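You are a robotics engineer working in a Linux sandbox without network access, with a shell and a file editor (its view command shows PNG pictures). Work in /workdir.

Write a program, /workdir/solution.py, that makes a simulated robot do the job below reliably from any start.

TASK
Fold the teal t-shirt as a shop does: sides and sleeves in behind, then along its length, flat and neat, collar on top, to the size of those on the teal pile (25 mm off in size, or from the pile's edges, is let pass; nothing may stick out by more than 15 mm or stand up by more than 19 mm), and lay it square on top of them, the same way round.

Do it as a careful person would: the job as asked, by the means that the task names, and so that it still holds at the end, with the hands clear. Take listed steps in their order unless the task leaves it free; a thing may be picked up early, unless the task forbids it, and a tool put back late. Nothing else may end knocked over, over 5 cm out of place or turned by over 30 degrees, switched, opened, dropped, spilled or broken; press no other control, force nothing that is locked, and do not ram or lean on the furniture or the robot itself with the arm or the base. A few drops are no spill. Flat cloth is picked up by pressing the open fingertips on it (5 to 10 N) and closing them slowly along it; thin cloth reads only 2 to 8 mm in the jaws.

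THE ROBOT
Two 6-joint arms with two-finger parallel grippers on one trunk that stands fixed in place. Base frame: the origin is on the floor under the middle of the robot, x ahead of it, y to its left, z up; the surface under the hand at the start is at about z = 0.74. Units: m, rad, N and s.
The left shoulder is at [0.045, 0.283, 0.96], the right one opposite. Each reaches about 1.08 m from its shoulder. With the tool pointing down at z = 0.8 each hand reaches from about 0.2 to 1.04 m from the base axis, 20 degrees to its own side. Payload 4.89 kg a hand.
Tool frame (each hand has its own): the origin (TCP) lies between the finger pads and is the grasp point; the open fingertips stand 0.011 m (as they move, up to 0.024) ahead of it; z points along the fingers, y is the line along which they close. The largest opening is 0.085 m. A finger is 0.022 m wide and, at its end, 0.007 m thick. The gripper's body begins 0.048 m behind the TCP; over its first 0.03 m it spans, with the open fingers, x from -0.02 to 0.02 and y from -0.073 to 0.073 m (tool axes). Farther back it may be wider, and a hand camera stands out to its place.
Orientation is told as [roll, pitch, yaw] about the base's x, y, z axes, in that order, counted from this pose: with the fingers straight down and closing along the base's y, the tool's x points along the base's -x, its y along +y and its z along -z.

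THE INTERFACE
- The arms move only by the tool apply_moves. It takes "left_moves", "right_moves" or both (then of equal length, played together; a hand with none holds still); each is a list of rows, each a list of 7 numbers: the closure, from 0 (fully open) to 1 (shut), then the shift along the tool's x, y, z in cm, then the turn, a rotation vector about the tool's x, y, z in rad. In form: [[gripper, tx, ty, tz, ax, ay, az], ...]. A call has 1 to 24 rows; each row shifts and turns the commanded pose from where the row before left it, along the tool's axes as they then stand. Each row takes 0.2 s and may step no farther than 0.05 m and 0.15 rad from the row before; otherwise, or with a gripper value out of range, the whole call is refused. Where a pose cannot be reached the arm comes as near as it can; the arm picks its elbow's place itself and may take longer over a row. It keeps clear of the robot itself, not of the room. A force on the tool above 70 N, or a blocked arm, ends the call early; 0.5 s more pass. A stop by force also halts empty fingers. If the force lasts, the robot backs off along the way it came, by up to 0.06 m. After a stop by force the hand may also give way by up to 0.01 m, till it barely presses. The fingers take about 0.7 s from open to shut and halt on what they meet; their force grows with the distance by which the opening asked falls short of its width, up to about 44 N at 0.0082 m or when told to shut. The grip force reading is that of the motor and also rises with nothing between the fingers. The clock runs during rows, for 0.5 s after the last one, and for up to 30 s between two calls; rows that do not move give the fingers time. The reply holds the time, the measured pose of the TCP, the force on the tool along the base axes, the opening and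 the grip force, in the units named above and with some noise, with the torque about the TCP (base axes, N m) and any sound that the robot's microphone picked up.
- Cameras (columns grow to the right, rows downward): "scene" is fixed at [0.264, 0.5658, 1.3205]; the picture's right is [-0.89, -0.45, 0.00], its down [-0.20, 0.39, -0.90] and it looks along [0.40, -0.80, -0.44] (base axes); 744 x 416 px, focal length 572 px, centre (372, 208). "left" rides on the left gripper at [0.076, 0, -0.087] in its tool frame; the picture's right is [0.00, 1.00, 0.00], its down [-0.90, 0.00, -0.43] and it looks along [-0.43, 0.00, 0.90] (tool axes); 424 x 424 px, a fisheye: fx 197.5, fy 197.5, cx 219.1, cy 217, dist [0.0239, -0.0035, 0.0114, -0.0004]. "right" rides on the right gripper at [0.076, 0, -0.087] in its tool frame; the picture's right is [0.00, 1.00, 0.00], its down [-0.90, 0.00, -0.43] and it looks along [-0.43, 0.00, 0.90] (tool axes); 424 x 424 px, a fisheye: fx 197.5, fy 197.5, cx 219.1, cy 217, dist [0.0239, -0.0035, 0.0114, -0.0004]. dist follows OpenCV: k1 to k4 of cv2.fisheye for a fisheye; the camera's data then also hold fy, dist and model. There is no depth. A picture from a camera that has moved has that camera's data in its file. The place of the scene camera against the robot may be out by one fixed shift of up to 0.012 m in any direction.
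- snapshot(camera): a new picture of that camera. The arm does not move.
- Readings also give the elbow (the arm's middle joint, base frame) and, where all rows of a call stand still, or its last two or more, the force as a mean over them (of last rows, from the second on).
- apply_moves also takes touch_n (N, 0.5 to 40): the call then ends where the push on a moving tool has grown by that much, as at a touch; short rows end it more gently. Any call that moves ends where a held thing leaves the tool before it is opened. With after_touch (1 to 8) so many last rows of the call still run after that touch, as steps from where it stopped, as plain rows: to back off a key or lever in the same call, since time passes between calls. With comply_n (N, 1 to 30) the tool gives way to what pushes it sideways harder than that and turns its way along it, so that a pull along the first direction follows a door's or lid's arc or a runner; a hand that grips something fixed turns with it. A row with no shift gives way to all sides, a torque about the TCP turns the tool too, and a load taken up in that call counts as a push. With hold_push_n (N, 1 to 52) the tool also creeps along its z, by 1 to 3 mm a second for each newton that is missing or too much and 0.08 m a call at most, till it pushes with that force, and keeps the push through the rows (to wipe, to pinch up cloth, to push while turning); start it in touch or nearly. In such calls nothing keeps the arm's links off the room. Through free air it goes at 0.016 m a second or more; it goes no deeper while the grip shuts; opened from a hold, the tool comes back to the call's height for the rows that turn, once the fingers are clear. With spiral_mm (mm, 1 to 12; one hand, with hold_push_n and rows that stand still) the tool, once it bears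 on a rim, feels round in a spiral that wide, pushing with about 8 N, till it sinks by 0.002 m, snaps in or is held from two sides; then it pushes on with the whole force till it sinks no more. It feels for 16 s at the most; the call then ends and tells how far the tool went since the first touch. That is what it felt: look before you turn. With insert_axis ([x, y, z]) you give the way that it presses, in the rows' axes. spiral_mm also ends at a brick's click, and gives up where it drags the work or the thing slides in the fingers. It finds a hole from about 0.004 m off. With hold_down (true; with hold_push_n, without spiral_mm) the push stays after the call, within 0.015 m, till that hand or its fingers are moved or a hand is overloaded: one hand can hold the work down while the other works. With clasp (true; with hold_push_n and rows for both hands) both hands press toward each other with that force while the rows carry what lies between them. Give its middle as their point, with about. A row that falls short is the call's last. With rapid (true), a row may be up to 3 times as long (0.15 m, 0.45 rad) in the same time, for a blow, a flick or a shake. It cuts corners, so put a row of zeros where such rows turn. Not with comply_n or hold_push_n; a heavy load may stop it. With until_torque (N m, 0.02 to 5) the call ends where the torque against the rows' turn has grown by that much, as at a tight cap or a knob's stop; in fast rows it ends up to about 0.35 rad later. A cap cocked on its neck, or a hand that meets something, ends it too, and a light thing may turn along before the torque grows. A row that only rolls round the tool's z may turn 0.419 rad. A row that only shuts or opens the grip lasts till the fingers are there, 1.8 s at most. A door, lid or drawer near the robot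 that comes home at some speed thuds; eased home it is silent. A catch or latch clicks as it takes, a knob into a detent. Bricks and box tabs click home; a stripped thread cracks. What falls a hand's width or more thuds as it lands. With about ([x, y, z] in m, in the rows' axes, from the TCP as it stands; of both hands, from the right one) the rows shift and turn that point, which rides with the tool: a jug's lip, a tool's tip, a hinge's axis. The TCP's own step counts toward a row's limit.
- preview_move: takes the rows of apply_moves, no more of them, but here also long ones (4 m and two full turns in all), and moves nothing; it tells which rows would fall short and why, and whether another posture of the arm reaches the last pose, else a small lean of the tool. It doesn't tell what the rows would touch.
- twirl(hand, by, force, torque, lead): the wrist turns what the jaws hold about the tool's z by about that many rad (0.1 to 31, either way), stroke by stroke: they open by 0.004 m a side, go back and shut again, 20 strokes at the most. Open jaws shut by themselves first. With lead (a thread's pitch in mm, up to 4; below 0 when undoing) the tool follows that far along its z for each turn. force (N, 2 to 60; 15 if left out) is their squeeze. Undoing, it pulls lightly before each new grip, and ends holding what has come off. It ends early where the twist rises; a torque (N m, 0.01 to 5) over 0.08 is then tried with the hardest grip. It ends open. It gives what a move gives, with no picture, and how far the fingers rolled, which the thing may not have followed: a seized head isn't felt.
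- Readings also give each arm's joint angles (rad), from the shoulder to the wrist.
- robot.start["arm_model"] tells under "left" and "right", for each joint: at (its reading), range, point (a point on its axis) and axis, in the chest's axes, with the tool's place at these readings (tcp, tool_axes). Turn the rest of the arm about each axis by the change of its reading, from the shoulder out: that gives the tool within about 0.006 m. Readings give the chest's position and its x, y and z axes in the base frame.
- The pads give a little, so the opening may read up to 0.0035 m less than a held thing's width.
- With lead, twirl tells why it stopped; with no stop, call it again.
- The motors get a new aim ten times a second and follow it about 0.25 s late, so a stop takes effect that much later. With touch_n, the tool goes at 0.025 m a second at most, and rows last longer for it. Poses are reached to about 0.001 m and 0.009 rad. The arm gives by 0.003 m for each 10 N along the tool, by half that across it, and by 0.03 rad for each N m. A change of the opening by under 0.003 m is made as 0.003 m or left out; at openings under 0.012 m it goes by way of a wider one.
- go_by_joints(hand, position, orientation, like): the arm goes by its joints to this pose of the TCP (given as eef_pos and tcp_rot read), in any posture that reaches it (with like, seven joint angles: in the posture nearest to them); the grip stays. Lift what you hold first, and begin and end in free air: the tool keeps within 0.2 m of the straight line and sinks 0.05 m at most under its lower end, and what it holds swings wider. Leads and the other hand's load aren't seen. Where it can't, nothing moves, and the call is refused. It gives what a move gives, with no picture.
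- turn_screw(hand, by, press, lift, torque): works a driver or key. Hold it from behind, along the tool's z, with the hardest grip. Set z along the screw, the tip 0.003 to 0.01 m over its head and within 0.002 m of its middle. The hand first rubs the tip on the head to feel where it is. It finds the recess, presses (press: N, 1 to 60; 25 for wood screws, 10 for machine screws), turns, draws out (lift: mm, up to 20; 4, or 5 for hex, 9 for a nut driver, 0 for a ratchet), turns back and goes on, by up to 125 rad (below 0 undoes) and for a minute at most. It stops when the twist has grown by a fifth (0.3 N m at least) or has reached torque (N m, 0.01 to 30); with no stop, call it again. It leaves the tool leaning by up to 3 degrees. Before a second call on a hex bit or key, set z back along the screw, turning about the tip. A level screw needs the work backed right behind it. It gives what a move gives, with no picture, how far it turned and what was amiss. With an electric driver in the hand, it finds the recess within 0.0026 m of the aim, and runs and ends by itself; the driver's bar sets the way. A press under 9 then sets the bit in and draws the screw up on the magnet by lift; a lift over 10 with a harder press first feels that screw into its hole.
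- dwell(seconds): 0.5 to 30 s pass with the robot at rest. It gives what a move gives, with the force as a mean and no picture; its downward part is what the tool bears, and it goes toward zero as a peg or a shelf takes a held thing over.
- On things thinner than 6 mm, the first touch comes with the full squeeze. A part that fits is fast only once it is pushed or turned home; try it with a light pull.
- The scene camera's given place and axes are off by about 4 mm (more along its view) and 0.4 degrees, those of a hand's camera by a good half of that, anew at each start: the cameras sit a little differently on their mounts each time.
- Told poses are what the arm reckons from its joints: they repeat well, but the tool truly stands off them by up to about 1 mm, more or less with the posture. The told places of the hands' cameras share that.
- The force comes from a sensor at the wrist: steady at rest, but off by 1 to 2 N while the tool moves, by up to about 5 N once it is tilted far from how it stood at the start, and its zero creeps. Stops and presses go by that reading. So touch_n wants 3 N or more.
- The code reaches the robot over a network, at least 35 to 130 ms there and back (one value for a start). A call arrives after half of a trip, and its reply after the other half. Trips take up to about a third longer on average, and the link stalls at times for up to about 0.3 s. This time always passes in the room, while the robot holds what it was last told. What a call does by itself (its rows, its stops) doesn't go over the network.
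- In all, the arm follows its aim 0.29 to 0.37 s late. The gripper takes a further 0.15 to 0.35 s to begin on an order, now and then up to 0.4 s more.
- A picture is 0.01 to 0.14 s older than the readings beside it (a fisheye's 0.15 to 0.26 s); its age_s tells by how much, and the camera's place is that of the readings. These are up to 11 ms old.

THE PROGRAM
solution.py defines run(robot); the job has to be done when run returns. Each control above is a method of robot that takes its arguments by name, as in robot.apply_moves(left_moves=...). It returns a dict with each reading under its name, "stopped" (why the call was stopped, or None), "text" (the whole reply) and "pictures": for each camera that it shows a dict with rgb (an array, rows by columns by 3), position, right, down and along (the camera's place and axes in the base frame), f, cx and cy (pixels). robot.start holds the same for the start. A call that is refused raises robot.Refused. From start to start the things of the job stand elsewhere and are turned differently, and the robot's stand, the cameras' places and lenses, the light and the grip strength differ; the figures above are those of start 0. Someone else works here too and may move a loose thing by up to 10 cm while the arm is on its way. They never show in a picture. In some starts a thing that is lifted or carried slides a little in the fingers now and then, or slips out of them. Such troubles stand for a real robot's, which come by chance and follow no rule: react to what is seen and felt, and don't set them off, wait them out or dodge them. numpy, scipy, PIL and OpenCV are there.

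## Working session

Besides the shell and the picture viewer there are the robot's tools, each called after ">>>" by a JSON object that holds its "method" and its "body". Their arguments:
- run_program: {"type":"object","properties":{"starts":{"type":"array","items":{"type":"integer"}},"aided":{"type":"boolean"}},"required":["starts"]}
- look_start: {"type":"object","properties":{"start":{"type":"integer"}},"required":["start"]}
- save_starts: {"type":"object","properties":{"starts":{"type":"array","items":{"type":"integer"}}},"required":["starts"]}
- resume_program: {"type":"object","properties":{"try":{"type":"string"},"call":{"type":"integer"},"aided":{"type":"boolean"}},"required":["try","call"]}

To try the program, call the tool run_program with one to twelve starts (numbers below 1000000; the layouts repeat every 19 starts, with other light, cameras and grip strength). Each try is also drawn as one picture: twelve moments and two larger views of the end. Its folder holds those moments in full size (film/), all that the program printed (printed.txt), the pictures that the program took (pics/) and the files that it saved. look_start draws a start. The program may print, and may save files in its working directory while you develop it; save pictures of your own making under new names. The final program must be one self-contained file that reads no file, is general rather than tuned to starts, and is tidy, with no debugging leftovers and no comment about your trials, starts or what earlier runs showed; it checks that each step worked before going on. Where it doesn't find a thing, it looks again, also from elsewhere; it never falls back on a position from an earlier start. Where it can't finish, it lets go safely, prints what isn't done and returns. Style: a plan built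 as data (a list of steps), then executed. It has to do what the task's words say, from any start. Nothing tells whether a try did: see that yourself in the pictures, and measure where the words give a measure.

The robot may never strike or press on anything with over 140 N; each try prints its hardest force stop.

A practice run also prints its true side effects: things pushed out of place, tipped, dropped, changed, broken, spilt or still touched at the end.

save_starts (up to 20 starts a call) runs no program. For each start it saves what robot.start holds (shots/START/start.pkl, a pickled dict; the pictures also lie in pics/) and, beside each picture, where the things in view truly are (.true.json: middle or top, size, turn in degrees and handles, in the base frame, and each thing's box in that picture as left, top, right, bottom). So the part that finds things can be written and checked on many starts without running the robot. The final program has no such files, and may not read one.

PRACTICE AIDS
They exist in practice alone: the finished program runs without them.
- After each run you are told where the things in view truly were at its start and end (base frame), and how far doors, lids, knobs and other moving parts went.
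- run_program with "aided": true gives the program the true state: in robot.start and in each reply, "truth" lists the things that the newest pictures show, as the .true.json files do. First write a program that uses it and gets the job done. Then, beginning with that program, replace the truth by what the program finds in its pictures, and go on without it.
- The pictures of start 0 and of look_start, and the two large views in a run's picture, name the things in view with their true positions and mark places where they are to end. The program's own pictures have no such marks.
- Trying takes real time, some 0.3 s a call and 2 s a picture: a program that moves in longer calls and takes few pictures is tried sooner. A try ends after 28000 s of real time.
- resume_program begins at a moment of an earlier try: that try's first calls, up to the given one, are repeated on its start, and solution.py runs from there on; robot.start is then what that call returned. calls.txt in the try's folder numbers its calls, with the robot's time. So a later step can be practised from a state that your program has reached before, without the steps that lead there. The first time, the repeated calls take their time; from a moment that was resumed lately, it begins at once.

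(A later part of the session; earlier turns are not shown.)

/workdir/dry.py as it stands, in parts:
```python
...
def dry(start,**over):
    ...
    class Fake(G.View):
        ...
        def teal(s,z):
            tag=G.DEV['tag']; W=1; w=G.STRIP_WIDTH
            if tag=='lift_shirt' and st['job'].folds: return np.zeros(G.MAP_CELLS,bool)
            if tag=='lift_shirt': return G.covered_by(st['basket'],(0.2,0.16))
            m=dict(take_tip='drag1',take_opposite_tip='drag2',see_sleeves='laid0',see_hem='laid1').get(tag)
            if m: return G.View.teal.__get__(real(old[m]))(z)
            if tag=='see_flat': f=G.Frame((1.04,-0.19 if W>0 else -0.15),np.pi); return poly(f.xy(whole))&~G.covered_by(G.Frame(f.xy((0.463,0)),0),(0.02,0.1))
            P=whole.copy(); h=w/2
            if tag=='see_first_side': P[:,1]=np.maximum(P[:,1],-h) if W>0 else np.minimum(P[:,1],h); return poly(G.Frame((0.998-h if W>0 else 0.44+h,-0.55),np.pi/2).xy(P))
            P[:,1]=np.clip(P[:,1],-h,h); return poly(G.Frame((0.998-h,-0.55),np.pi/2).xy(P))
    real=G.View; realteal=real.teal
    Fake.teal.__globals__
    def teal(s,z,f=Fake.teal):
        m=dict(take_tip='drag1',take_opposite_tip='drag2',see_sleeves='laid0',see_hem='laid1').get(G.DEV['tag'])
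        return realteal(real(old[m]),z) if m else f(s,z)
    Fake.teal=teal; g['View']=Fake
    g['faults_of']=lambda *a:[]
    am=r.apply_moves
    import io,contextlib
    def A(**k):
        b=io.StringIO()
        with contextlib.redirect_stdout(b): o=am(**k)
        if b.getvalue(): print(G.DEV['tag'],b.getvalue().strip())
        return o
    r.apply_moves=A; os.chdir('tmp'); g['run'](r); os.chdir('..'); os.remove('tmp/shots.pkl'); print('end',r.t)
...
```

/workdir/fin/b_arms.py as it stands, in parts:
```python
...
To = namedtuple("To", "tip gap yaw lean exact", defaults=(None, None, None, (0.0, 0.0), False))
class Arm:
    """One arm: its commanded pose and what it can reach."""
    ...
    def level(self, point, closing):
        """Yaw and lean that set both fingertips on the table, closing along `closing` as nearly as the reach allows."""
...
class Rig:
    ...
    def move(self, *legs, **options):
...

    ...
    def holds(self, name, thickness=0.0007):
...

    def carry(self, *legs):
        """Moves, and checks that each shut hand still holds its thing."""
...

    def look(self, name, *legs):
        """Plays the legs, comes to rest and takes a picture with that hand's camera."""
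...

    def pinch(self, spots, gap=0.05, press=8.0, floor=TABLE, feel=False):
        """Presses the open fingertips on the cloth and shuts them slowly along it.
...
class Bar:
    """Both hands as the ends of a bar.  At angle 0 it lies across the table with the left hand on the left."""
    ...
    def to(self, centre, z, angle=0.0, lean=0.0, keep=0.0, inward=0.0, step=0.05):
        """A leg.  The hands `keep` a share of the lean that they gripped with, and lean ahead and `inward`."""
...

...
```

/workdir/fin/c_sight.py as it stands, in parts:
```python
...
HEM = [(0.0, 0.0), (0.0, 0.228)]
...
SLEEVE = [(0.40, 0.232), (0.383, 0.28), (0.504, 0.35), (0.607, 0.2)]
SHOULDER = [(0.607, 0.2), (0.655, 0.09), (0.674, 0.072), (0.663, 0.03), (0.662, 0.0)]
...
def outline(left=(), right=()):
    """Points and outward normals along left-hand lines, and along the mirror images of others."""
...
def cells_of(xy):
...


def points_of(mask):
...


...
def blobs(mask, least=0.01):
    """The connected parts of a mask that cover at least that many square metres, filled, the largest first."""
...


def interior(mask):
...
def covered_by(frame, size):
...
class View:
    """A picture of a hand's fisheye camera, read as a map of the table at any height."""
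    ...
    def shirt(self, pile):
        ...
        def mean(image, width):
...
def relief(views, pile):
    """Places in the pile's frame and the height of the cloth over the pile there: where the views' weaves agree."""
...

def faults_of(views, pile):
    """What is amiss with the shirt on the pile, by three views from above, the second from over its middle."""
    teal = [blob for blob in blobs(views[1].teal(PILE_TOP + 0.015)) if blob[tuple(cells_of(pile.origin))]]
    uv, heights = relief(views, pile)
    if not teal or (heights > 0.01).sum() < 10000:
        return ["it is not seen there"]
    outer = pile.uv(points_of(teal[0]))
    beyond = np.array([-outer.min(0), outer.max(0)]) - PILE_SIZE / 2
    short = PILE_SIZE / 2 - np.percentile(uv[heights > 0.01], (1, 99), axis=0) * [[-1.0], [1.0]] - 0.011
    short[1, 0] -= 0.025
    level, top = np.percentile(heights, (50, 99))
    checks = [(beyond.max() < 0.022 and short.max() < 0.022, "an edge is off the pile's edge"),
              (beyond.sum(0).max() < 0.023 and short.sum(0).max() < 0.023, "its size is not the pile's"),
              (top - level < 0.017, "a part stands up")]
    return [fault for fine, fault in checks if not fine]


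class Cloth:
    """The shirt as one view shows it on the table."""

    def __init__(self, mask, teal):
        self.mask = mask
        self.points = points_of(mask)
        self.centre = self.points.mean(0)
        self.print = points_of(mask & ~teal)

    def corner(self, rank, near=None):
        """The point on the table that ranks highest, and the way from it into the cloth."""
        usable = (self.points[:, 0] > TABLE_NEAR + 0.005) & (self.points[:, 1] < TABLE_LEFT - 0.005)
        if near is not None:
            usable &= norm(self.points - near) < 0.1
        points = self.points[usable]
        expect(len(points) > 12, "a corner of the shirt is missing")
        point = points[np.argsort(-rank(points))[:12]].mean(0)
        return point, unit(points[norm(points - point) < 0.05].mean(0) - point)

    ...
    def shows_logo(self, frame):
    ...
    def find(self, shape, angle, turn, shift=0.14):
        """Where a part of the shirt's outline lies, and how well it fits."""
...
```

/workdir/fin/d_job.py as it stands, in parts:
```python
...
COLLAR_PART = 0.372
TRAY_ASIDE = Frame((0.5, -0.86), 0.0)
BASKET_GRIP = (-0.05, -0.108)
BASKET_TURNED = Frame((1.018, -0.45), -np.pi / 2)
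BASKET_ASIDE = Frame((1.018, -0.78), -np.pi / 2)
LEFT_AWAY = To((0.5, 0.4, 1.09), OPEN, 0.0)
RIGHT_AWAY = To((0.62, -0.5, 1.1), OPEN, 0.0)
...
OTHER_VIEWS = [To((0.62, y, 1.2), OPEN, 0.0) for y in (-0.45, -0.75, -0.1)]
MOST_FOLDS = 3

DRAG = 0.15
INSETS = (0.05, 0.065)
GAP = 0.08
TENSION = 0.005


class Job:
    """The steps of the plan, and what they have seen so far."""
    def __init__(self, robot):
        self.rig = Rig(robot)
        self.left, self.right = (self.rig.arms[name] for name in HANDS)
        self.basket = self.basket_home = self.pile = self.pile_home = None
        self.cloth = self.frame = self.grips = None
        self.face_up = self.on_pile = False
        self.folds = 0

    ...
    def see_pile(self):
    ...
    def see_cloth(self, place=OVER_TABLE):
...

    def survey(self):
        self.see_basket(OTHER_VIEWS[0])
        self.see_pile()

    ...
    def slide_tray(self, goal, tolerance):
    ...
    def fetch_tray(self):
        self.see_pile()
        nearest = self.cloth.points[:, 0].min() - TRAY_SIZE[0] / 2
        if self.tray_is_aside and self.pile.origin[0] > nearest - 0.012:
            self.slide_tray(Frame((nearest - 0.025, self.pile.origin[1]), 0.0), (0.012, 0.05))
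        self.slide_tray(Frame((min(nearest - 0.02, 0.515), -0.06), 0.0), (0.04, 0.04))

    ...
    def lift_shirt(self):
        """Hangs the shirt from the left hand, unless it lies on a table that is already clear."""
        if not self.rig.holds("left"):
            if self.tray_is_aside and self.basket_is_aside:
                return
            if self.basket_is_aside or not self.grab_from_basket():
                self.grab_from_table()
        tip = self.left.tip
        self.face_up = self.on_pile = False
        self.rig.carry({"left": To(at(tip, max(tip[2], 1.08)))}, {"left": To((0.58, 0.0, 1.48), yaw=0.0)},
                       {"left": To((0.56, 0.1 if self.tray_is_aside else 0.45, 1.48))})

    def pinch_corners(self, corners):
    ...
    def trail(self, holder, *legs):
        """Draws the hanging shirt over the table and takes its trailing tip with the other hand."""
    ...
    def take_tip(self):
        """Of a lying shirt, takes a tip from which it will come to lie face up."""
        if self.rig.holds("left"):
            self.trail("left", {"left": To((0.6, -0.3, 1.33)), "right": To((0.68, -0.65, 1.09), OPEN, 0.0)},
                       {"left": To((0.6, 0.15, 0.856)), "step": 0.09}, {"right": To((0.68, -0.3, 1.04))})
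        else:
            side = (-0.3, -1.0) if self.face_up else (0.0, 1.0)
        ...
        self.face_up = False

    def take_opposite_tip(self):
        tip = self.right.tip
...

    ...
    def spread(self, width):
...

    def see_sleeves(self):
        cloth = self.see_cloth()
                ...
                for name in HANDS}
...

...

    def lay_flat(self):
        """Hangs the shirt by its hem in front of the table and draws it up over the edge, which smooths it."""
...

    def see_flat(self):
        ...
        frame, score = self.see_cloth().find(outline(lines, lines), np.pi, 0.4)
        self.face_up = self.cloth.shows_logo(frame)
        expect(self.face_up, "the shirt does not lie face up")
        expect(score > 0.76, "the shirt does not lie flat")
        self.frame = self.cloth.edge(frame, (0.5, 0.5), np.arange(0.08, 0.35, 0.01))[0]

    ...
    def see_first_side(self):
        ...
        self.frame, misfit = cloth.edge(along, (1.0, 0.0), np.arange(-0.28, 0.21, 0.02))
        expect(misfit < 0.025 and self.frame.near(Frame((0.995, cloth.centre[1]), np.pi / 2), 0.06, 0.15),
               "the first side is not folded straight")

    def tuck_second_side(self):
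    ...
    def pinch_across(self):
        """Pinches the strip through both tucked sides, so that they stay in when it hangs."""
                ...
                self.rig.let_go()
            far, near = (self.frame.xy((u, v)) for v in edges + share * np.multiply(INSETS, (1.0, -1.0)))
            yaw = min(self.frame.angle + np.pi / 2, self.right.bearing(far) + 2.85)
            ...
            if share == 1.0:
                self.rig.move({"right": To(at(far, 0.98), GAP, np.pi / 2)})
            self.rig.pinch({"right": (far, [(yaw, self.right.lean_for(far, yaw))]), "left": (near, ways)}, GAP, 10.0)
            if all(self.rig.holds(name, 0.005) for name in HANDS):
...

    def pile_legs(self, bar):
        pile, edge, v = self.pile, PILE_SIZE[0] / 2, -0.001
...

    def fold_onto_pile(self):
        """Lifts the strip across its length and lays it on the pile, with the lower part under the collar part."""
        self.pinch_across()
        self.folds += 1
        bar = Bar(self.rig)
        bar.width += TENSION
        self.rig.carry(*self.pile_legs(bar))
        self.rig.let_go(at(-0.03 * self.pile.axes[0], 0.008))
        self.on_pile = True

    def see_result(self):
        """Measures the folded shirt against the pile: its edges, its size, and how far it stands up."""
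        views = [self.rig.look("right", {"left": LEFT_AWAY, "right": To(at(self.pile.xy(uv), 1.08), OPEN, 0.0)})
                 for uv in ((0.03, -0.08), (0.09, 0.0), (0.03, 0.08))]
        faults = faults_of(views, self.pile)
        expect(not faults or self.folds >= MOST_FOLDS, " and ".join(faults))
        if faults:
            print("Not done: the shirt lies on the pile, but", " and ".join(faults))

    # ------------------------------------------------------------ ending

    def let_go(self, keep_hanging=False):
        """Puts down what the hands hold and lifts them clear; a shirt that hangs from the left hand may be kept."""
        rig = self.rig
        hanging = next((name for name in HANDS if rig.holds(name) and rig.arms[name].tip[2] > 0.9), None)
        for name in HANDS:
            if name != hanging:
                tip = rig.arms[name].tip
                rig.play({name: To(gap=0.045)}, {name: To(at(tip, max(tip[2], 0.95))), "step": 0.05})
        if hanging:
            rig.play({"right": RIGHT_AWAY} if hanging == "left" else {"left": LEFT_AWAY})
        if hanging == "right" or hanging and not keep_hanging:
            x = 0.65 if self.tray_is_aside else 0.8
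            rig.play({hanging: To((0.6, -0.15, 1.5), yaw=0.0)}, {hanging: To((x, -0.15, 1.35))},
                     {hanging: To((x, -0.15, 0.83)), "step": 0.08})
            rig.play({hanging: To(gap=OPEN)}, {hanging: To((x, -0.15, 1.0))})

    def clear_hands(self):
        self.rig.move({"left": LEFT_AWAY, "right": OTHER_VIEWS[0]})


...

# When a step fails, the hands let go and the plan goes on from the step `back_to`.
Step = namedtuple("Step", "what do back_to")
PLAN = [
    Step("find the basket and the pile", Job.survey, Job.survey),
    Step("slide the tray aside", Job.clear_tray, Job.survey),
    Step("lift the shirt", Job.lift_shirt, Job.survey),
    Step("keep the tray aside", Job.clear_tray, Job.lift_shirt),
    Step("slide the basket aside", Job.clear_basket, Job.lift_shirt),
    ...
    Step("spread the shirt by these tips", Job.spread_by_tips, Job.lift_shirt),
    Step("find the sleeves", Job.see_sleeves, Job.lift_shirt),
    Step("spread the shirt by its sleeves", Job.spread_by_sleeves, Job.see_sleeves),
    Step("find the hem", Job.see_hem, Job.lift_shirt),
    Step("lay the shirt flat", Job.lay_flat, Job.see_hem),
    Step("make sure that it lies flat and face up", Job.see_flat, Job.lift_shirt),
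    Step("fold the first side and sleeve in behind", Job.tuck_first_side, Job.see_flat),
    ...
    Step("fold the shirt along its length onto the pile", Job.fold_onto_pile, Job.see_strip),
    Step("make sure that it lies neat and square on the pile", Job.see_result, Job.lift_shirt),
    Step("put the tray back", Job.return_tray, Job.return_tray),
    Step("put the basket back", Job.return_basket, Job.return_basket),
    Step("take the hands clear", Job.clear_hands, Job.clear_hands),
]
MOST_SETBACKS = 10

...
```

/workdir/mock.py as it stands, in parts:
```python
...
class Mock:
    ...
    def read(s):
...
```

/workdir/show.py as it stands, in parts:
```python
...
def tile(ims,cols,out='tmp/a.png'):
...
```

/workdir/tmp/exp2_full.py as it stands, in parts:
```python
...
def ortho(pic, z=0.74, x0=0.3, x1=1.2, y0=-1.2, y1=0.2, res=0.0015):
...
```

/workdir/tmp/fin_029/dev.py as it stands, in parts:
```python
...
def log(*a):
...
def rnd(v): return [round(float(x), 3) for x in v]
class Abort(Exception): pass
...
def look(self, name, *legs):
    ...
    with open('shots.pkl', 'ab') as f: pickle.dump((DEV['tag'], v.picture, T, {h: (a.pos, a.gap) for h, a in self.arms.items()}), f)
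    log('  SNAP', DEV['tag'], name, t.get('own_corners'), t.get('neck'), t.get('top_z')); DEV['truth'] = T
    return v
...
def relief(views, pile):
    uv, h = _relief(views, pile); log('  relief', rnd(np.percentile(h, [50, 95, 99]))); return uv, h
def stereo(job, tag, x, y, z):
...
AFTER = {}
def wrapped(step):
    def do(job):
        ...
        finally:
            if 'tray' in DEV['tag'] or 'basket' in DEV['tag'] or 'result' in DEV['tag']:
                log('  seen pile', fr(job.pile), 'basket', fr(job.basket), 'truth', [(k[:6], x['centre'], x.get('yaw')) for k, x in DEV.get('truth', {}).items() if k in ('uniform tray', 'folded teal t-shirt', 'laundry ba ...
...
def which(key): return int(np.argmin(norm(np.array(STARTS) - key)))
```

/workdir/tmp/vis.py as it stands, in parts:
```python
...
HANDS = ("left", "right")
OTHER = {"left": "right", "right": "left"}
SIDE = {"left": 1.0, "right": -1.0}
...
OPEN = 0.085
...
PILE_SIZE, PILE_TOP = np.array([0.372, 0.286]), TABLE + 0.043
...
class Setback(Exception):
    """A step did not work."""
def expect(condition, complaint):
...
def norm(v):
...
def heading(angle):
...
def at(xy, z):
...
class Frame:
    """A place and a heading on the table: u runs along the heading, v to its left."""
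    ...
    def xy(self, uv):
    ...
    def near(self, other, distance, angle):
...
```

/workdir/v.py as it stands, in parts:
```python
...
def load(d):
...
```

```bash
cd /workdir; python3 - <<'E'
def sub(f,a,b):
    s=open(f).read(); assert s.count(a)==1,(f,a,s.count(a)); open(f,'w').write(s.replace(a,b))
def cut(f,a,z,b):
    s=open(f).read(); assert s.count(a)==1,(f,a,s.count(a)); i=s.index(a); j=s.index(z,i) if z else len(s); open(f,'w').write(s[:i]+b+s[j:])
C='fin/c_sight.py'; D='fin/d_job.py'
cut(C,'def faults_of(views, pile):','class Cloth:','''class Packet:
    """The folded shirt on the pile, by three views from above; the second is from over its middle."""

    def __init__(self, views, pile):
        self.uv, self.heights = relief(views, pile)
        teal = [blob for blob in blobs(views[1].teal(PILE_TOP + 0.015)) if blob[tuple(cells_of(pile.origin))]]
        expect(teal and (self.heights > 0.01).sum() > 10000, "the shirt is not seen on the pile")
        self.outer = pile.uv(points_of(teal[0]))
        self.level, top = np.percentile(self.heights, (50, 99.7))
        self.rise = top - self.level
        self.low, self.high = np.percentile(self.uv, (2, 98), axis=0) + [(0.018, 0.0), (-0.035, 0.0)]

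    def outline_faults(self):
        beyond = np.array([-self.outer.min(0), self.outer.max(0)]) - PILE_SIZE / 2
        raised = np.percentile(self.uv[self.heights > 0.01], (1, 99), axis=0) * [[-1.0], [1.0]]
        short = PILE_SIZE / 2 - raised - [(0.013, 0.013), (0.04, 0.013)]
        rows = [self.outer[np.abs(self.outer[:, 0] - u) < 0.005, 1] for u in np.arange(-0.15, 0.15, 0.01)]
        sides = np.array([(-row.min(), row.max()) for row in rows if len(row)])
        checks = [(max(beyond.max(), short.max()) < 0.023, "an edge is off the pile's edge"),
                  (max(beyond.sum(0).max(), short.sum(0).max()) < 0.024, "its size is not the pile's"),
                  ((sides - np.median(sides, axis=0)).max() < 0.0155, "a part sticks out")]
        return [fault for fine, fault in checks if not fine]

    def rim(self):
        """Places along the three folded edges."""
        us, vs = np.linspace(self.low[0], self.high[0], 5), np.linspace(self.low[1], self.high[1], 6)
        return [(u, vs[0]) for u in us[::-1]] + [(us[0], v) for v in vs[1:-1]] + [(u, vs[-1]) for u in us]

    def bumps(self):
        """The highest places, a fingertip's reach apart."""
        uv, heights, places = self.uv, self.heights, []
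        while len(places) < 9 and heights.max(initial=0.0) > self.level + 0.007:
            crest = uv[heights > heights.max() - 0.002]
            place = crest[np.argmin(norm(crest - np.median(crest, axis=0)))]
            places.append(np.clip(place, self.low, self.high))
            rest = np.any(np.abs(uv - place) > (0.035, 0.025), axis=1)
            uv, heights = uv[rest], heights[rest]
        return places


''')
s=open(C).read().rstrip('\n')+'''

    def hem_corners(self):
        """A corner for each hand, if the hem lies free on the far side."""
        lines = [HEM, [HEM[1], (0.25, HEM[1][1])]]
        frame, score = self.find(outline(lines, lines), np.pi, 0.4)
        return score > 0.72 and {name: self.corner(lambda p: frame.uv(p) @ (-1.0, -SIDE[name]),
                                                   frame.xy((0.0, -SIDE[name] * HEM[1][1]))) for name in HANDS}

    def sleeve_tips(self):
        """A tip for each hand, if the shoulders and a sleeve lie free on the far side."""
        fits = {name: self.find(outline(**{name: [SLEEVE, SHOULDER], OTHER[name]: [SHOULDER]}), -0.45 * SIDE[name], 0.65)
                for name in HANDS}
        free = max(HANDS, key=lambda name: fits[name][1])
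        frame, score = fits[free]
        tip = frame.xy(np.multiply(SLEEVE[2], (1.0, SIDE[free])))
        return score > 0.71 and {name: self.corner(lambda p: frame.uv(p) @ (0.22, SIDE[name]), tip if name == free else None)
                                 for name in HANDS}

    def side_ends(self, arms):
        """The far corner and the near one that is most likely the other end of the hem, for hands that reach them."""
        def doubt(pair):
            length = norm(pair["left"][0] - pair["right"][0])
            too_far = any(arms[name].level(*pair[name])[1] > 0.72 for name in HANDS)
            return abs(length - 0.4) + (length < 0.22) + 2 * too_far

        far = self.corner(lambda p: p[:, 0])
        return min(({name: self.corner(lambda p: p @ (-0.6, SIDE[name])), OTHER[name]: far} for name in HANDS), key=doubt)


'''
open(C,'w').write(s)

sub(D,'''MOST_FOLDS = 3

DRAG = 0.15
INSETS = (0.05, 0.065)
GAP = 0.08
TENSION = 0.005
''','''MOST_FOLDS = 3
''')
sub(D,'''TRAY_ASIDE = Frame((0.5, -0.86), 0.0)
''','''TRAY_ASIDE = Frame((0.5, -0.86), 0.0)
TRAY_NEAR = Frame((0.515, -0.06), 0.0)
''')
sub(D,'''        self.cloth = self.frame = self.grips = None
        self.face_up = self.on_pile = False
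''','''        self.cloth = self.frame = self.grips = self.packet = None
        self.toward_tip = np.pi / 2
        self.on_pile = False
''')
sub(D,'''    def survey(self):''','''    def see_packet(self):
        views = [self.rig.look("right", {"left": LEFT_AWAY, "right": To(at(self.pile.xy(uv), 1.08), OPEN, 0.0)})
                 for uv in ((0.03, -0.08), (0.09, 0.0), (0.03, 0.08))]
        self.packet = Packet(views, self.pile)
        return self.packet

    def survey(self):''')
sub(D,"self.slide_tray(Frame((min(nearest - 0.02, 0.515), -0.06), 0.0), (0.04, 0.04))","self.slide_tray(Frame(np.minimum(TRAY_NEAR.origin, (nearest - 0.02, 0.0)), 0.0), (0.04, 0.04))")
sub(D,'''        if not self.rig.holds("left"):
            if self.tray_is_aside and self.basket_is_aside:
''','''        if self.on_pile:
            self.see_pile()
            self.slide_tray(TRAY_NEAR, (0.08, 0.08))
        if not self.rig.holds("left"):
            if self.tray_is_aside and self.basket_is_aside:
''')
sub(D,"        self.face_up = self.on_pile = False\n","        self.on_pile = False\n")
cut(D,'''        """Of a lying shirt, takes a tip''','''    def take_opposite_tip''','''        """Of a lying shirt, takes the sleeve from which it comes to lie face up, or else another tip each time."""
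        if self.rig.holds("left"):
            self.trail("left", {"left": To((0.6, -0.3, 1.33)), "right": To((0.68, -0.65, 1.09), OPEN, 0.0)},
                       {"left": To((0.6, 0.15, 0.856)), "step": 0.09}, {"right": To((0.68, -0.3, 1.04))})
        else:
            way = heading(self.toward_tip)
            self.toward_tip += 2.4
            self.pinch_corners({"right": self.see_cloth().corner(lambda p: p @ way - (norm(p - self.right.base[:2]) > 1))})

''')
cut(D,'''    def see_sleeves(self):''','''    def lay_flat''','''    def free_hem(self):
        """Spreads the shirt by its sleeves, which lays the hem free; while no sleeve shows, by one of its sides."""
        for spreads_left in (4, 3, 2, 1, 0):
            self.grips = self.see_cloth().hem_corners()
            if self.grips:
                return
            expect(spreads_left, "the hem does not come free")
            self.pinch_corners(self.cloth.sleeve_tips() or self.cloth.side_ends(self.rig.arms))
            self.spread(0.58)

''')
sub(D,'''        self.face_up = self.cloth.shows_logo(frame)
        expect(self.face_up, "the shirt does not lie face up")
''','''        face_up = self.cloth.shows_logo(frame)
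        self.toward_tip = -1.85 if face_up else np.pi / 2
        expect(face_up, "the shirt does not lie face up")
''')
sub(D,'''        expect(misfit < 0.025 and self.frame.near(Frame((0.995, cloth.centre[1]), np.pi / 2), 0.06, 0.15),
               "the first side is not folded straight")
''','''        self.toward_tip = 2.9
        expect(misfit < 0.025 and self.frame.near(Frame((0.995, cloth.centre[1]), np.pi / 2), 0.06, 0.15),
               "the first side is not folded straight")
        expect(self.frame.uv(cloth.points)[:, 1].min() > -0.014, "a part of the first side sticks out")
''')
sub(D,"share * np.multiply(INSETS, (1.0, -1.0)))","share * np.array([0.05, -0.065]))")
sub(D,"To(at(far, 0.98), GAP, np.pi / 2)","To(at(far, 0.98), 0.08, np.pi / 2)")
sub(D,'''"left": (near, ways)}, GAP, 10.0)''','''"left": (near, ways)}, 0.08, 10.0)''')
cut(D,'''    def pile_legs(self, bar):''','''    # ------------------------------------------------------------ ending''','''    def fold_onto_pile(self):
        """Lifts the strip across its length and lays it on the pile, with the lower part under the collar part."""
        self.pinch_across()
        self.folds += 1
        bar, pile = Bar(self.rig), self.pile
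        bar.width += 0.005
        self.rig.carry(bar.to(bar.centre, 0.8, bar.angle, keep=1.0, step=0.03),
                       bar.to(bar.centre + (-0.01, 0.02), 1.0, bar.angle - 0.1, keep=1.0),
                       bar.to(bar.centre + (-0.01, 0.06), 1.15, bar.angle - 0.4, keep=1.0),
                       bar.to(pile.xy((0.336, -0.06)), 1.15, 0.55, keep=1.0, inward=0.05),
                       *(bar.to(pile.xy((u, 0.0)), z, pile.angle, keep=1.0, inward=0.1, step=step) for u, z, step in
                         ((0.336, 1.15, 0.05), (0.181, 1.03, 0.04), (-0.084, 0.86, 0.04), (-0.146, PILE_TOP + 0.022, 0.025))))
        self.rig.let_go(at(-0.03 * pile.axes[0], 0.008))
        self.on_pile = True

    def judge(self, faults):
        """A fault means folding anew, as long as there are tries left."""
        expect(not faults or self.folds >= MOST_FOLDS, " and ".join(faults))
        if faults:
            print("Not done: the shirt lies on the pile, but", " and ".join(faults))

    def see_outline(self):
        self.judge(self.see_packet().outline_faults())

    def pat(self, places):
        """Presses the fingertips lightly on these places of the folded shirt, three to a call."""
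        def hand(uv, height, step=0.13):
            return {"right": To(at(self.pile.xy(uv), PILE_TOP + height), 0.035, self.pile.angle - np.pi / 2), "step": step}

        self.rig.move(hand(places[0], 0.11))
        for first in range(0, len(places), 3):
            self.rig.move(*(leg for uv in places[first:first + 3] for leg in
                            (hand(uv, 0.062), hand(uv, 0.007, 0.03), hand(uv, 0.007) | {"rows": 2}, hand(uv, 0.062))))

    def pat_flat(self):
        self.pat(self.see_packet().rim() + self.packet.bumps())
        for _ in range(2):
            if self.see_packet().rise < 0.011:
                return
            self.pat(self.packet.bumps())
        self.see_packet()

    def see_flatness(self):
        self.judge(["a part stands up"] if self.packet.rise > 0.0185 else [])

''')
sub(D,'''    Step("find the sleeves", Job.see_sleeves, Job.lift_shirt),
    Step("spread the shirt by its sleeves", Job.spread_by_sleeves, Job.see_sleeves),
    Step("find the hem", Job.see_hem, Job.lift_shirt),
    Step("lay the shirt flat", Job.lay_flat, Job.see_hem),
''','''    Step("spread it till its hem lies free", Job.free_hem, Job.lift_shirt),
    Step("lay the shirt flat", Job.lay_flat, Job.free_hem),
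''')
sub(D,'''    Step("make sure that it lies neat and square on the pile", Job.see_result, Job.lift_shirt),
    Step("put the tray back", Job.return_tray, Job.return_tray),
''','''    Step("make sure that it lies neat and square on the pile", Job.see_outline, Job.lift_shirt),
    Step("put the tray back", Job.return_tray, Job.return_tray),
    Step("pat the folded shirt flat", Job.pat_flat, Job.pat_flat),
    Step("make sure that nothing stands up", Job.see_flatness, Job.lift_shirt),
''')
sub(D,"# When a step fails, the hands let go and the plan goes on from the step `back_to`.","# When a step fails, the hands let go and the plan goes on from the step `back_to`; when it fails\n# twice running, from the `back_to` of that one.")
cut(D,'''MOST_SETBACKS = 10''',None,'''MOST_SETBACKS = 12


def run(robot):
    job = Job(robot)
    order = [step.do for step in PLAN]
    index, failed = 0, []
    while index < len(PLAN):
        step = PLAN[index]
        try:
            step.do(job)
            index += 1
        except (Setback, robot.Refused) as trouble:
            print(f"Could not {step.what}: {trouble}.")
            failed.append(step)
            job.let_go(keep_hanging=len(failed) <= MOST_SETBACKS)
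            if len(failed) > MOST_SETBACKS:
                print("Not done:", "; ".join(step.what for step in PLAN[index:]))
                return
            back_to = PLAN[order.index(step.back_to)].back_to if failed[-2:] == [step, step] else step.back_to
            index = order.index(Job.lift_shirt if job.rig.holds("left") else back_to)
''')
E
./mk; cat > t5.py <<'E'
"""t5.py RUNS : Packet verdicts on recorded triples"""
import sys,glob,time; sys.path.insert(0,'tmp'); from w import *; import vis as V
for d in sorted(sum((glob.glob(f'runs/{r}_start*') for r in sys.argv[1].split(',')),[])):
    A=load(d); i0=[i for i,x in enumerate(A) if x[0] in('see_result','see_outline','st_done')]
    if len(i0)<3: continue
    i0=[i for i in i0 if A[i][0]==A[i0[-1]][0]][:3]; S=[A[i] for i in i0]
    L=[(p,T) for t,p,T,_ in A[:i0[0]] if t=='fetch_tray']
    P=L[-1][1]['folded teal t-shirt']; pile=V.View(L[-1][0]).pile(V.Frame(P['centre'],0.),V.PILE_TOP)
    k=V.Packet([V.View(s[1]) for s in S],pile); r=lambda a:(1000*np.ravel(a)).round().astype(int)
    beyond=np.array([-k.outer.min(0),k.outer.max(0)])-V.PILE_SIZE/2; short=V.PILE_SIZE/2-np.percentile(k.uv[k.heights>0.01],(1,99),axis=0)*[[-1.],[1.]]-[(0.013,0.013),(0.04,0.013)]
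    print(d[5:],'err',r(pile.origin-P['centre'][:2]),'beyond',r(beyond),'short',r(short),'lvl',r(k.level),'rise',r(k.rise),r(k.low),r(k.high),len(k.bumps()),k.outline_faults())
E
python3 t5.py 026,029,030
```

```text
026_start0 err [-2 -4] beyond [-1  2 -8  4] short [-1 -1 -7  3] lvl [22] rise [19] [-152 -128] [126 120] 9 []
026_start1 err [ 2 -5] beyond [-3 -1 -3  5] short [  3  -2 -14  -4] lvl [22] rise [9] [-148 -126] [133 128] 9 []
026_start2 err [-4  3] beyond [  4  -2 -14   6] short [-3  0 -5 -3] lvl [24] rise [12] [-154 -126] [117 129] 9 []
026_start3 err [-1  0] beyond [ 3 -1 -5  9] short [ -1   0 -14  -9] lvl [27] rise [10] [-151 -126] [127 132] 9 []
026_start4 err [ 1 -2] beyond [-3  2 -9 16] short [ 2  4 -7 -4] lvl [22] rise [15] [-148 -123] [123 129] 9 ['a part sticks out']
026_start5 err [2 1] beyond [-9 -7 -5 15] short [ 8 12 -8 -9] lvl [24] rise [15] [-142 -116] [125 130] 9 ['a part sticks out']
029_start26 err [ 0 -5] beyond [-9  4  9 -8] short [ 4 -4 -9  2] lvl [21] rise [12] [-147 -130] [141 123] 9 []
029_start27 err [ 2 -5] beyond [-6  7 10 -5] short [  4  -4 -25   6] lvl [27] rise [15] [-146 -129] [145 120] 9 []
029_start29 err [ 5 -4] beyond [-8 -6  8  2] short [7 0 0 1] lvl [16] rise [12] [-144 -126] [138 129] 9 []
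029_start30 err [ 1 -3] beyond [-7  6  7  2] short [ 7 -4 -9 -3] lvl [24] rise [15] [-145 -130] [137 129] 9 []
029_start31 err [ 3 -6] beyond [ 1 20 -5 -6] short [  2 -14 -14   7] lvl [30] rise [12] [-148 -140] [125 120] 9 []
029_start34 err [ 0 -5] beyond [-1 13  3  2] short [ -3 -10  -4  -3] lvl [18] rise [12] [-152 -136] [137 127] 9 []
030_start13 err [ 0 -2] beyond [ 2 -4  2 -4] short [-1  2 -9  1] lvl [22] rise [13] [-151 -123] [142 126] 9 []
030_start14 err [ 2 -2] beyond [2 8 0 4] short [ -1   0 -18  -3] lvl [27] rise [12] [-150 -125] [132 129] 9 []
030_start16 err [ 3 -2] beyond [-4 13  2  7] short [  3   0  -8 -11] lvl [24] rise [16] [-146 -124] [138 135] 9 ['a part sticks out']
030_start17 err [-2 -4] beyond [1 2 0 4] short [  1   2 -13  -4] lvl [24] rise [12] [-150 -124] [132 128] 9 []
030_start18 err [ 3 -1] beyond [-2  3  4 -1] short [  3   0 -22   3] lvl [27] rise [9] [-147 -125] [137 124] 9 []
030_start6 err [ 5 -5] beyond [-7  2 -1 -7] short [ 2  2 -8  4] lvl [19] rise [18] [-147 -123] [137 122] 9 []
```

```bash
cd /workdir; python3 - <<'E'
def sub(f,a,b):
    s=open(f).read(); assert s.count(a)==1,(f,a,s.count(a)); open(f,'w').write(s.replace(a,b))
C='fin/c_sight.py'
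sub(C,'np.percentile(self.uv[self.heights > 0.01], (1, 99), axis=0)','np.percentile(self.uv[self.heights > self.level - 0.013], (1, 99), axis=0)')
sub(C,'''< 0.0155, "a part sticks out")]''','''< 0.0155, "a part sticks out"),
                  (self.rise < 0.03, "it is bunched up")]''')
sub(C,'(self.heights > 0.01).sum() > 10000','(self.heights > 0.008).sum() > 10000')
sub('t5.py','k.heights>0.01]','k.heights>k.level-0.013]')
sub('fin/dev.py',"or 'result' in DEV['tag']","or 'outline' in DEV['tag']")
sub('fin/dev.py',"log('  relief', rnd(np.percentile(h, [50, 95, 99])))","log('  relief', rnd(np.percentile(h, [50, 95, 99.7])))")
sub('dry.py',"m=dict(take_tip='drag1',take_opposite_tip='drag2',see_sleeves='laid0',see_hem='laid1').get(G.DEV['tag'])","""m=dict(take_tip='drag1',take_opposite_tip='drag2').get(G.DEV['tag'])
        if G.DEV['tag']=='free_hem': st['n']=st.get('n',0)+1; m=['laid1','laid0'][st['n']%2]""")
sub('dry.py',"g['faults_of']=lambda *a:[]","""def rel(v,p):
        uv=np.random.default_rng(0).uniform(-1,1,(60000,2))*(0.178,0.135); return uv,0.02+0.012*np.sin(uv[:,0]*30)*np.cos(uv[:,1]*25)
    g['relief']=rel""")
sub('dry.py',"            if tag=='see_flat':","            if tag in('see_outline','pat_flat'): return G.covered_by(st['job'].pile,G.PILE_SIZE)\n            if tag=='see_flat':")
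E
cat > fin/x1.py <<'E'
def configure(robot, key):
    global MOST_SETBACKS
    k = which(key); rng = np.random.default_rng(k + 100); log('variant', k)
    DEV['limit'] = 480
    if k in (16, 9, 7): return
    MOST_SETBACKS = 20; DEV['limit'] = 310
    def drop(job):
        job.rig.move({'left': To((0.6, -0.1, 1.4), yaw=0.), 'right': RIGHT_AWAY}, {'left': To((rng.uniform(0.6, 0.7), rng.uniform(-0.25, -0.1), rng.uniform(1.1, 1.3)))}, {'left': To(gap=OPEN)}, {'left': To(), 'rows': 3})
    def scramble(job):
        log('TRIAL OK')
        if job.rig.reading['time_s'] > 260: raise Abort
        P = interior(job.cloth.mask); P = P[(P[:, 1] > -0.35) & (P[:, 0] < 0.75) & (P[:, 0] > 0.43)]; p = P[rng.integers(len(P))]
        job.rig.move({'right': RIGHT_AWAY, 'left': To(at(p, 1.0))}); job.rig.pinch({'left': (p, [job.left.level(p, (0., 1.))])})
        job.rig.move({'left': To(at(p, 1.1))}); drop(job); raise Setback('forced')
    def first(job):
        if job.rig.holds('left'): drop(job)
    AFTER['clear_basket'] = first; AFTER['free_hem'] = scramble
E
./mk x1; python3 t5.py 026,029,030 | cut -c1-12,45-200; timeout 400 python3 dry.py 7 2>&1 | grep -v " near 0.1[3-9]" | tail
```

```text
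026_start0 eshort [-1 -1 -7  3] lvl [22] rise [19] [-152 -128] [126 120] 9 []
026_start1 eshort [  3  -2 -14  -4] lvl [22] rise [9] [-148 -126] [133 128] 9 []
026_start2 e 6] short [-3  0 -4 -3] lvl [24] rise [12] [-154 -126] [117 129] 9 []
026_start3 eshort [-1  0 -6 -9] lvl [27] rise [10] [-151 -126] [127 132] 9 []
026_start4 eshort [ 2  4 -7 -4] lvl [22] rise [15] [-148 -123] [123 129] 9 ['a part sticks out']
026_start5 eort [ 8 12 -6 -9] lvl [24] rise [15] [-142 -116] [125 130] 9 ['a part sticks out']
029_start26  short [  4  -4 -12   2] lvl [21] rise [12] [-147 -130] [141 123] 9 []
029_start27  short [  4  -4 -21   6] lvl [27] rise [15] [-146 -129] [145 120] 9 []
029_start29  short [ 7 -1 -9 -3] lvl [16] rise [12] [-144 -126] [138 129] 9 []
029_start30  short [ 7 -4 -6 -4] lvl [24] rise [15] [-145 -130] [137 129] 9 []
029_start31  short [  3 -14  -4   7] lvl [30] rise [12] [-148 -140] [125 120] 9 []
029_start34  short [ -3 -10 -15  -2] lvl [18] rise [12] [-152 -136] [137 127] 9 []
030_start13  short [-1  2 -9  1] lvl [22] rise [13] [-151 -123] [142 126] 9 []
030_start14 rt [-1  0 -7 -4] lvl [27] rise [12] [-150 -125] [132 129] 9 []
030_start16  short [  3   0  -4 -10] lvl [24] rise [16] [-146 -124] [138 135] 9 ['a part sticks out']
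030_start17 rt [  1   2 -12  -4] lvl [24] rise [12] [-150 -124] [132 128] 9 []
030_start18  short [  3   0 -10   3] lvl [27] rise [9] [-147 -125] [137 124] 9 []
030_start6 eshort [  3   2 -10   4] lvl [19] rise [18] [-147 -123] [137 122] 9 []
== start 7
end 278.90000000000026
```

```bash
cd /workdir; cat > t10.py <<'E'
import sys,glob,pickle; sys.path.insert(0,'tmp'); from w import *; import vis as V
st=pickle.load(open('shots/0/start.pkl','rb')); arms={n:V.Arm(n,st) for n in V.HANDS}; ims=[]
for d in sys.argv[1:]:
    for t,p,T,_ in load('runs/'+d):
        if t not in('see_sleeves','free_hem'): continue
        c=V.View(p).shirt(V.Frame((0.5,-0.86),0.)); box=(0.3,1.12,-0.66,0.2); res=0.0027; o=ortho(p,0.748,*box,res)
        for nm,f in (('hem',c.hem_corners),('sleeves',c.sleeve_tips),('side',lambda:c.side_ends(arms))):
            g=f()
            if g: break
        o=lab(o,d[4:]+' '+nm); px=lambda c:(int((box[3]-c[1])/res),int((box[1]-c[0])/res))
        for n in V.HANDS: cv2.circle(o,px(g[n][0]),7,(255,0,0) if n=='left' else (0,0,255),2)
        q=T.get('teal t-shirt')
        if q:
            for j,c in enumerate(q['own_corners']+[q['neck']]): cv2.putText(o,'hHsSn'[j],(px(c)[0]-4,px(c)[1]+4),0,0.45,(255,255,0) if j<2 else (255,0,255),1)
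        ims.append(o)
tile(ims,6)
E
python3 t10.py 030_start18 030_start6 029_start31 023_start0 023_start2 023_start5 026_start1 029_start27
```

```text
(no output)
```

View /workdir/tmp/a.png

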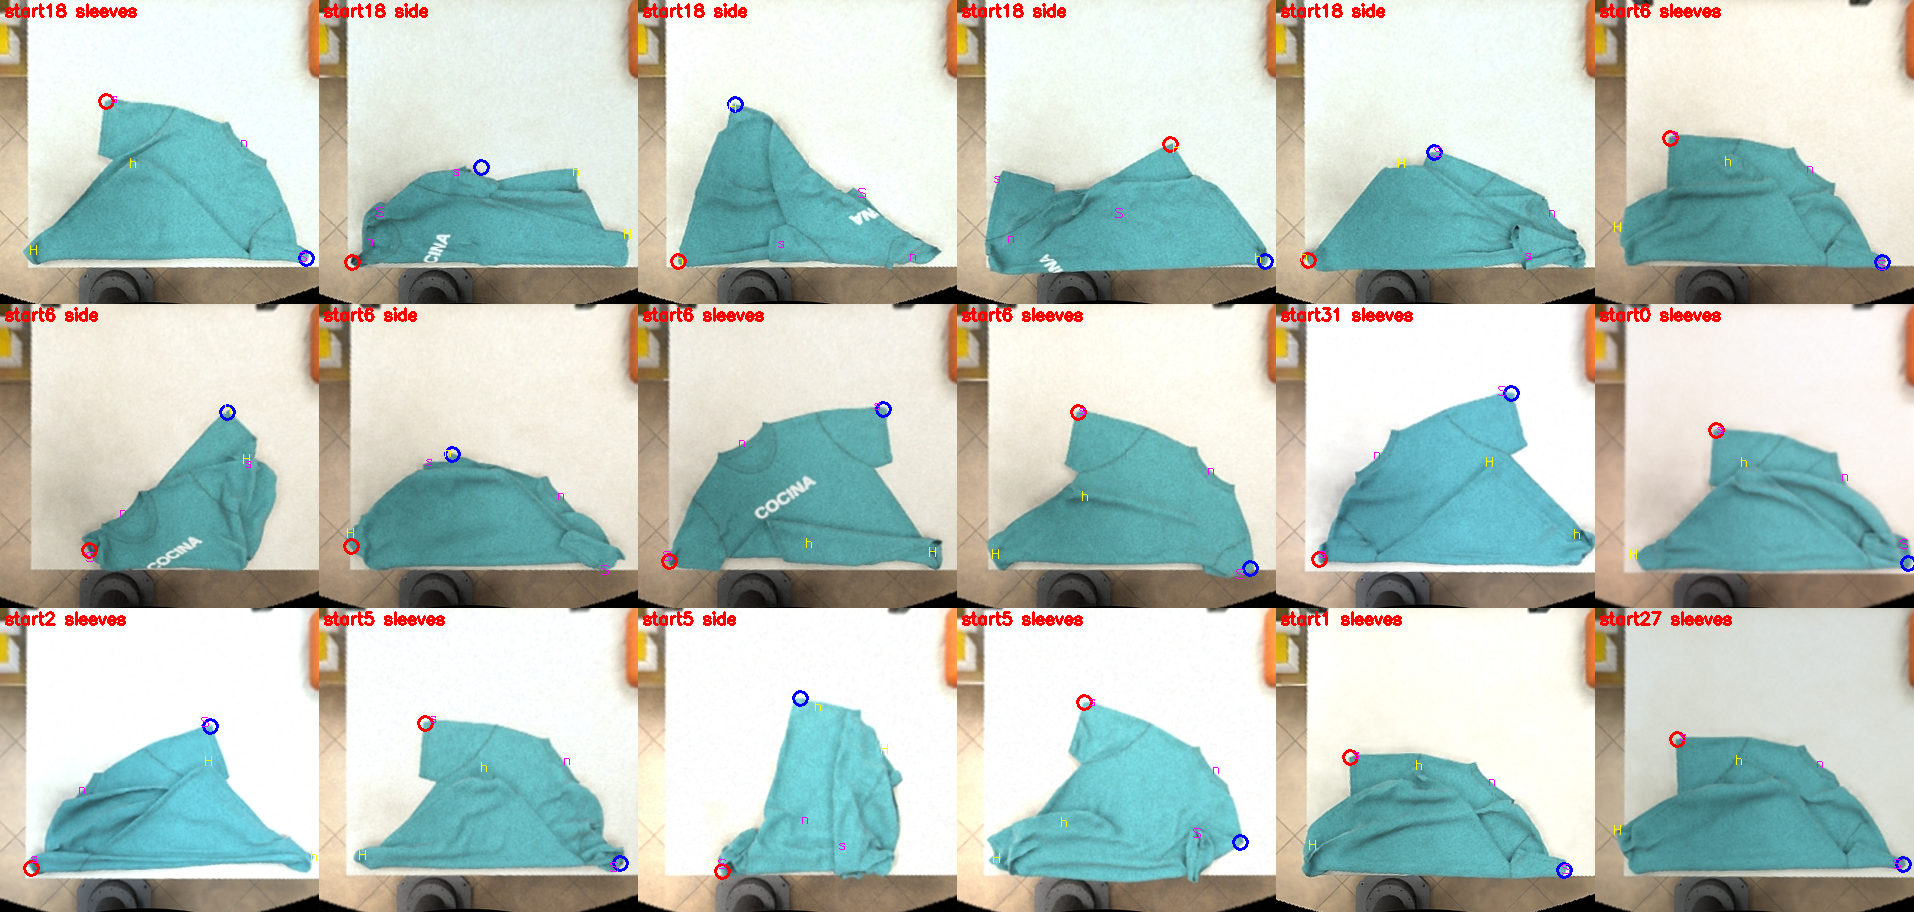

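```bash
cd /workdir; python3 - <<'E'
def sub(f,a,b):
    s=open(f).read(); assert s.count(a)==1,(f,a,s.count(a)); open(f,'w').write(s.replace(a,b))
sub('fin/c_sight.py','''        point = points[np.argsort(-rank(points))[:12]].mean(0)
''','''        best = points[np.argsort(-rank(points))[:12]]
        point = best[norm(best - best[0]) < 0.03].mean(0)
''')
E
./mk x1
```

```text
(no output)
```

>>> {"method": "run_program", "body": {"starts": [16,9,0,1,2,3], "aided": true}}

```text
start 16: the program ran to its end; ended at 293 s after 143 calls; force stops 0; side effects: none; picture: runs/031_start16/film.png
truly, at the start (base frame, m): teal t-shirt middle [0.596, -0.017, 0.788], its own corners (two of the hem, then the upper outer ends) [[0.609, -0.11, 0.748], [0.577, -0.007, 0.746], [0.73, -0.09, 0.756], [0.54, -0.089, 0.745]], the middle of its top edge [0.624, 0.096, 0.748], 12% lying open; laundry basket middle [0.619, -0.007, 0.782], turned -87.0 degrees
truly, at the end (base frame, m): teal t-shirt middle [0.63, -0.776, 0.794], its own corners (two of the hem, then the upper outer ends) [[0.744, -0.687, 0.79], [0.76, -0.825, 0.792], [0.724, -0.761, 0.792], [0.739, -0.742, 0.792]], the middle of its top edge [0.826, -0.757, 0.783], 31% lying open
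truly, parts that move: label printer button slides from 0 (shut) to 4 (open) mm: -0 at the start, -0 to -0 on the way, -0 at the end; label roll turns from 0 (shut) to 360 (open) degrees: 0 at the start, 0 to 0 on the way, 0 at the end

start 9: the program ran to its end; ended at 318 s after 159 calls; force stops 0; side effects: uniform basket was pushed out of place; pile tray was pushed out of place; picture: runs/031_start9/film.png
truly, at the start (base frame, m): teal t-shirt middle [0.546, -0.011, 0.788], its own corners (two of the hem, then the upper outer ends) [[0.55, -0.106, 0.748], [0.528, 0.0, 0.746], [0.673, -0.097, 0.756], [0.483, -0.078, 0.745]], the middle of its top edge [0.584, 0.098, 0.748], 12% lying open; laundry basket middle [0.569, -0.004, 0.782], turned -93.0 degrees
truly, at the end (base frame, m): teal t-shirt middle [0.647, -0.269, 0.749], its own corners (two of the hem, then the upper outer ends) [[0.712, -0.473, 0.742], [0.589, -0.459, 0.744], [0.381, -0.006, 0.735], [0.966, -0.307, 0.752]], the middle of its top edge [0.703, -0.063, 0.747], 68% lying open; folded teal t-shirt middle [0.505, -0.854, 0.773], turned -89.0 degrees; folded teal t-shirt middle [0.514, -0.856, 0.753], turned -91.0 degrees; uniform tray middle [0.502, -0.857, 0.745], turned -90.0 degrees
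Could not spread it till its hem lies free: forced.
Could not spread it till its hem lies free: forced.
aborted

start 0: the program ran to its end; ended at 345 s after 173 calls; force stops 0; side effects: uniform basket was pushed out of place; pile tray was pushed out of place; picture: runs/031_start0/film.png
truly, at the start (base frame, m): teal t-shirt middle [0.603, -0.038, 0.788], its own corners (two of the hem, then the upper outer ends) [[0.612, -0.132, 0.748], [0.584, -0.027, 0.746], [0.734, -0.118, 0.756], [0.544, -0.108, 0.745]], the middle of its top edge [0.636, 0.073, 0.748], 12% lying open; laundry basket middle [0.626, -0.03, 0.782], turned -90.0 degrees
truly, at the end (base frame, m): teal t-shirt middle [0.593, -0.233, 0.752], its own corners (two of the hem, then the upper outer ends) [[0.87, -0.354, 0.744], [0.858, -0.338, 0.747], [0.461, -0.063, 0.753], [0.404, -0.111, 0.753]], the middle of its top edge [0.583, -0.207, 0.764], 41% lying open; red tape gun middle [0.925, -0.094, 0.574], turned -90.0 degrees
truly, parts that move: brown carton left top flap turns from 90 (shut) to 0 (open) degrees: 0 at the start, 0 to 0 on the way, 0 at the end
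Could not spread it till its hem lies free: forced.
Could not take the opposite tip: the cloth lies out of reach.
Could not spread it till its hem lies free: forced.
Could not spread it till its hem lies free: a move was stopped or fell short.
aborted

start 1: the program ran to its end; ended at 294 s after 145 calls; force stops 0; side effects: pile tray was pushed out of place; uniform basket was pushed out of place; picture: runs/031_start1/film.png
truly, at the start (base frame, m): teal t-shirt middle [0.601, -0.038, 0.788], its own corners (two of the hem, then the upper outer ends) [[0.621, -0.131, 0.748], [0.581, -0.03, 0.745], [0.74, -0.102, 0.756], [0.55, -0.114, 0.745]], the middle of its top edge [0.62, 0.076, 0.748], 12% lying open; laundry basket middle [0.623, -0.028, 0.782], turned -83.0 degrees
truly, at the end (base frame, m): teal t-shirt middle [0.587, -0.224, 0.748], its own corners (two of the hem, then the upper outer ends) [[0.781, -0.016, 0.742], [0.854, -0.452, 0.746], [0.457, -0.534, 0.782], [0.383, -0.074, 0.718]], the middle of its top edge [0.494, -0.168, 0.76], 65% lying open
Could not spread it till its hem lies free: forced.
Could not take the opposite tip: the cloth lies out of reach.
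aborted

start 2: the program ran to its end; ended at 310 s after 162 calls; force stops 0; side effects: uniform basket was pushed out of place; pile tray was pushed out of place; picture: runs/031_start2/film.png
truly, at the start (base frame, m): teal t-shirt middle [0.535, -0.02, 0.788], its own corners (two of the hem, then the upper outer ends) [[0.543, -0.114, 0.748], [0.516, -0.009, 0.746], [0.665, -0.101, 0.756], [0.475, -0.089, 0.745]], the middle of its top edge [0.568, 0.091, 0.748], 12% lying open; laundry basket middle [0.558, -0.012, 0.782], turned -90.0 degrees
truly, at the end (base frame, m): teal t-shirt middle [0.658, -0.096, 0.775], its own corners (two of the hem, then the upper outer ends) [[0.689, -0.092, 0.766], [0.685, -0.033, 0.742], [0.653, -0.101, 0.741], [0.612, 0.012, 0.745]], the middle of its top edge [0.701, -0.175, 0.805], 14% lying open; folded teal t-shirt middle [0.505, -0.853, 0.773], turned -89.0 degrees; folded teal t-shirt middle [0.512, -0.856, 0.753], turned -90.0 degrees; uniform tray middle [0.5, -0.859, 0.745], turned -90.0 degrees
Could not spread it till its hem lies free: forced.
Could not spread it till its hem lies free: forced.
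Could not lift the shirt: a move was stopped or fell short.
Could not lift the shirt: a move was stopped or fell short.
Could not lift the shirt: a move was stopped or fell short.
Could not lift the shirt: a move was stopped or fell short.
Could not lift the shirt: a move was stopped or fell short.
Could not lift the shirt: a move was stopped or fell short.
Could not lift the shirt: a move was stopped or fell short.
aborted

start 3: the program ran to its end; ended at 312 s after 166 calls; force stops 0; side effects: uniform basket was pushed out of place; pile tray was pushed out of place; picture: runs/031_start3/film.png
truly, at the start (base frame, m): teal t-shirt middle [0.602, -0.025, 0.788], its own corners (two of the hem, then the upper outer ends) [[0.597, -0.119, 0.748], [0.585, -0.012, 0.746], [0.719, -0.124, 0.756], [0.533, -0.085, 0.745]], the middle of its top edge [0.652, 0.08, 0.748], 12% lying open; laundry basket middle [0.626, -0.02, 0.782], turned -99.0 degrees
truly, at the end (base frame, m): teal t-shirt middle [0.672, -0.134, 0.767], its own corners (two of the hem, then the upper outer ends) [[0.753, -0.29, 0.742], [0.721, -0.189, 0.741], [0.512, -0.088, 0.741], [0.671, 0.083, 0.742]], the middle of its top edge [0.504, -0.114, 0.742], 22% lying open; folded teal t-shirt middle [0.504, -0.84, 0.773], turned -89.0 degrees
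Could not spread it till its hem lies free: forced.
Could not spread it till its hem lies free: forced.
Could not lift the shirt: a move was stopped or fell short.
Could not lift the shirt: a move was stopped or fell short.
Could not lift the shirt: a move was stopped or fell short.
Could not lift the shirt: a move was stopped or fell short.
Could not lift the shirt: a move was stopped or fell short.
Could not lift the shirt: a move was stopped or fell short.
Could not lift the shirt: a move was stopped or fell short.
Could not lift the shirt: a move was stopped or fell short.
Could not lift the shirt: a move was stopped or fell short.
aborted
```

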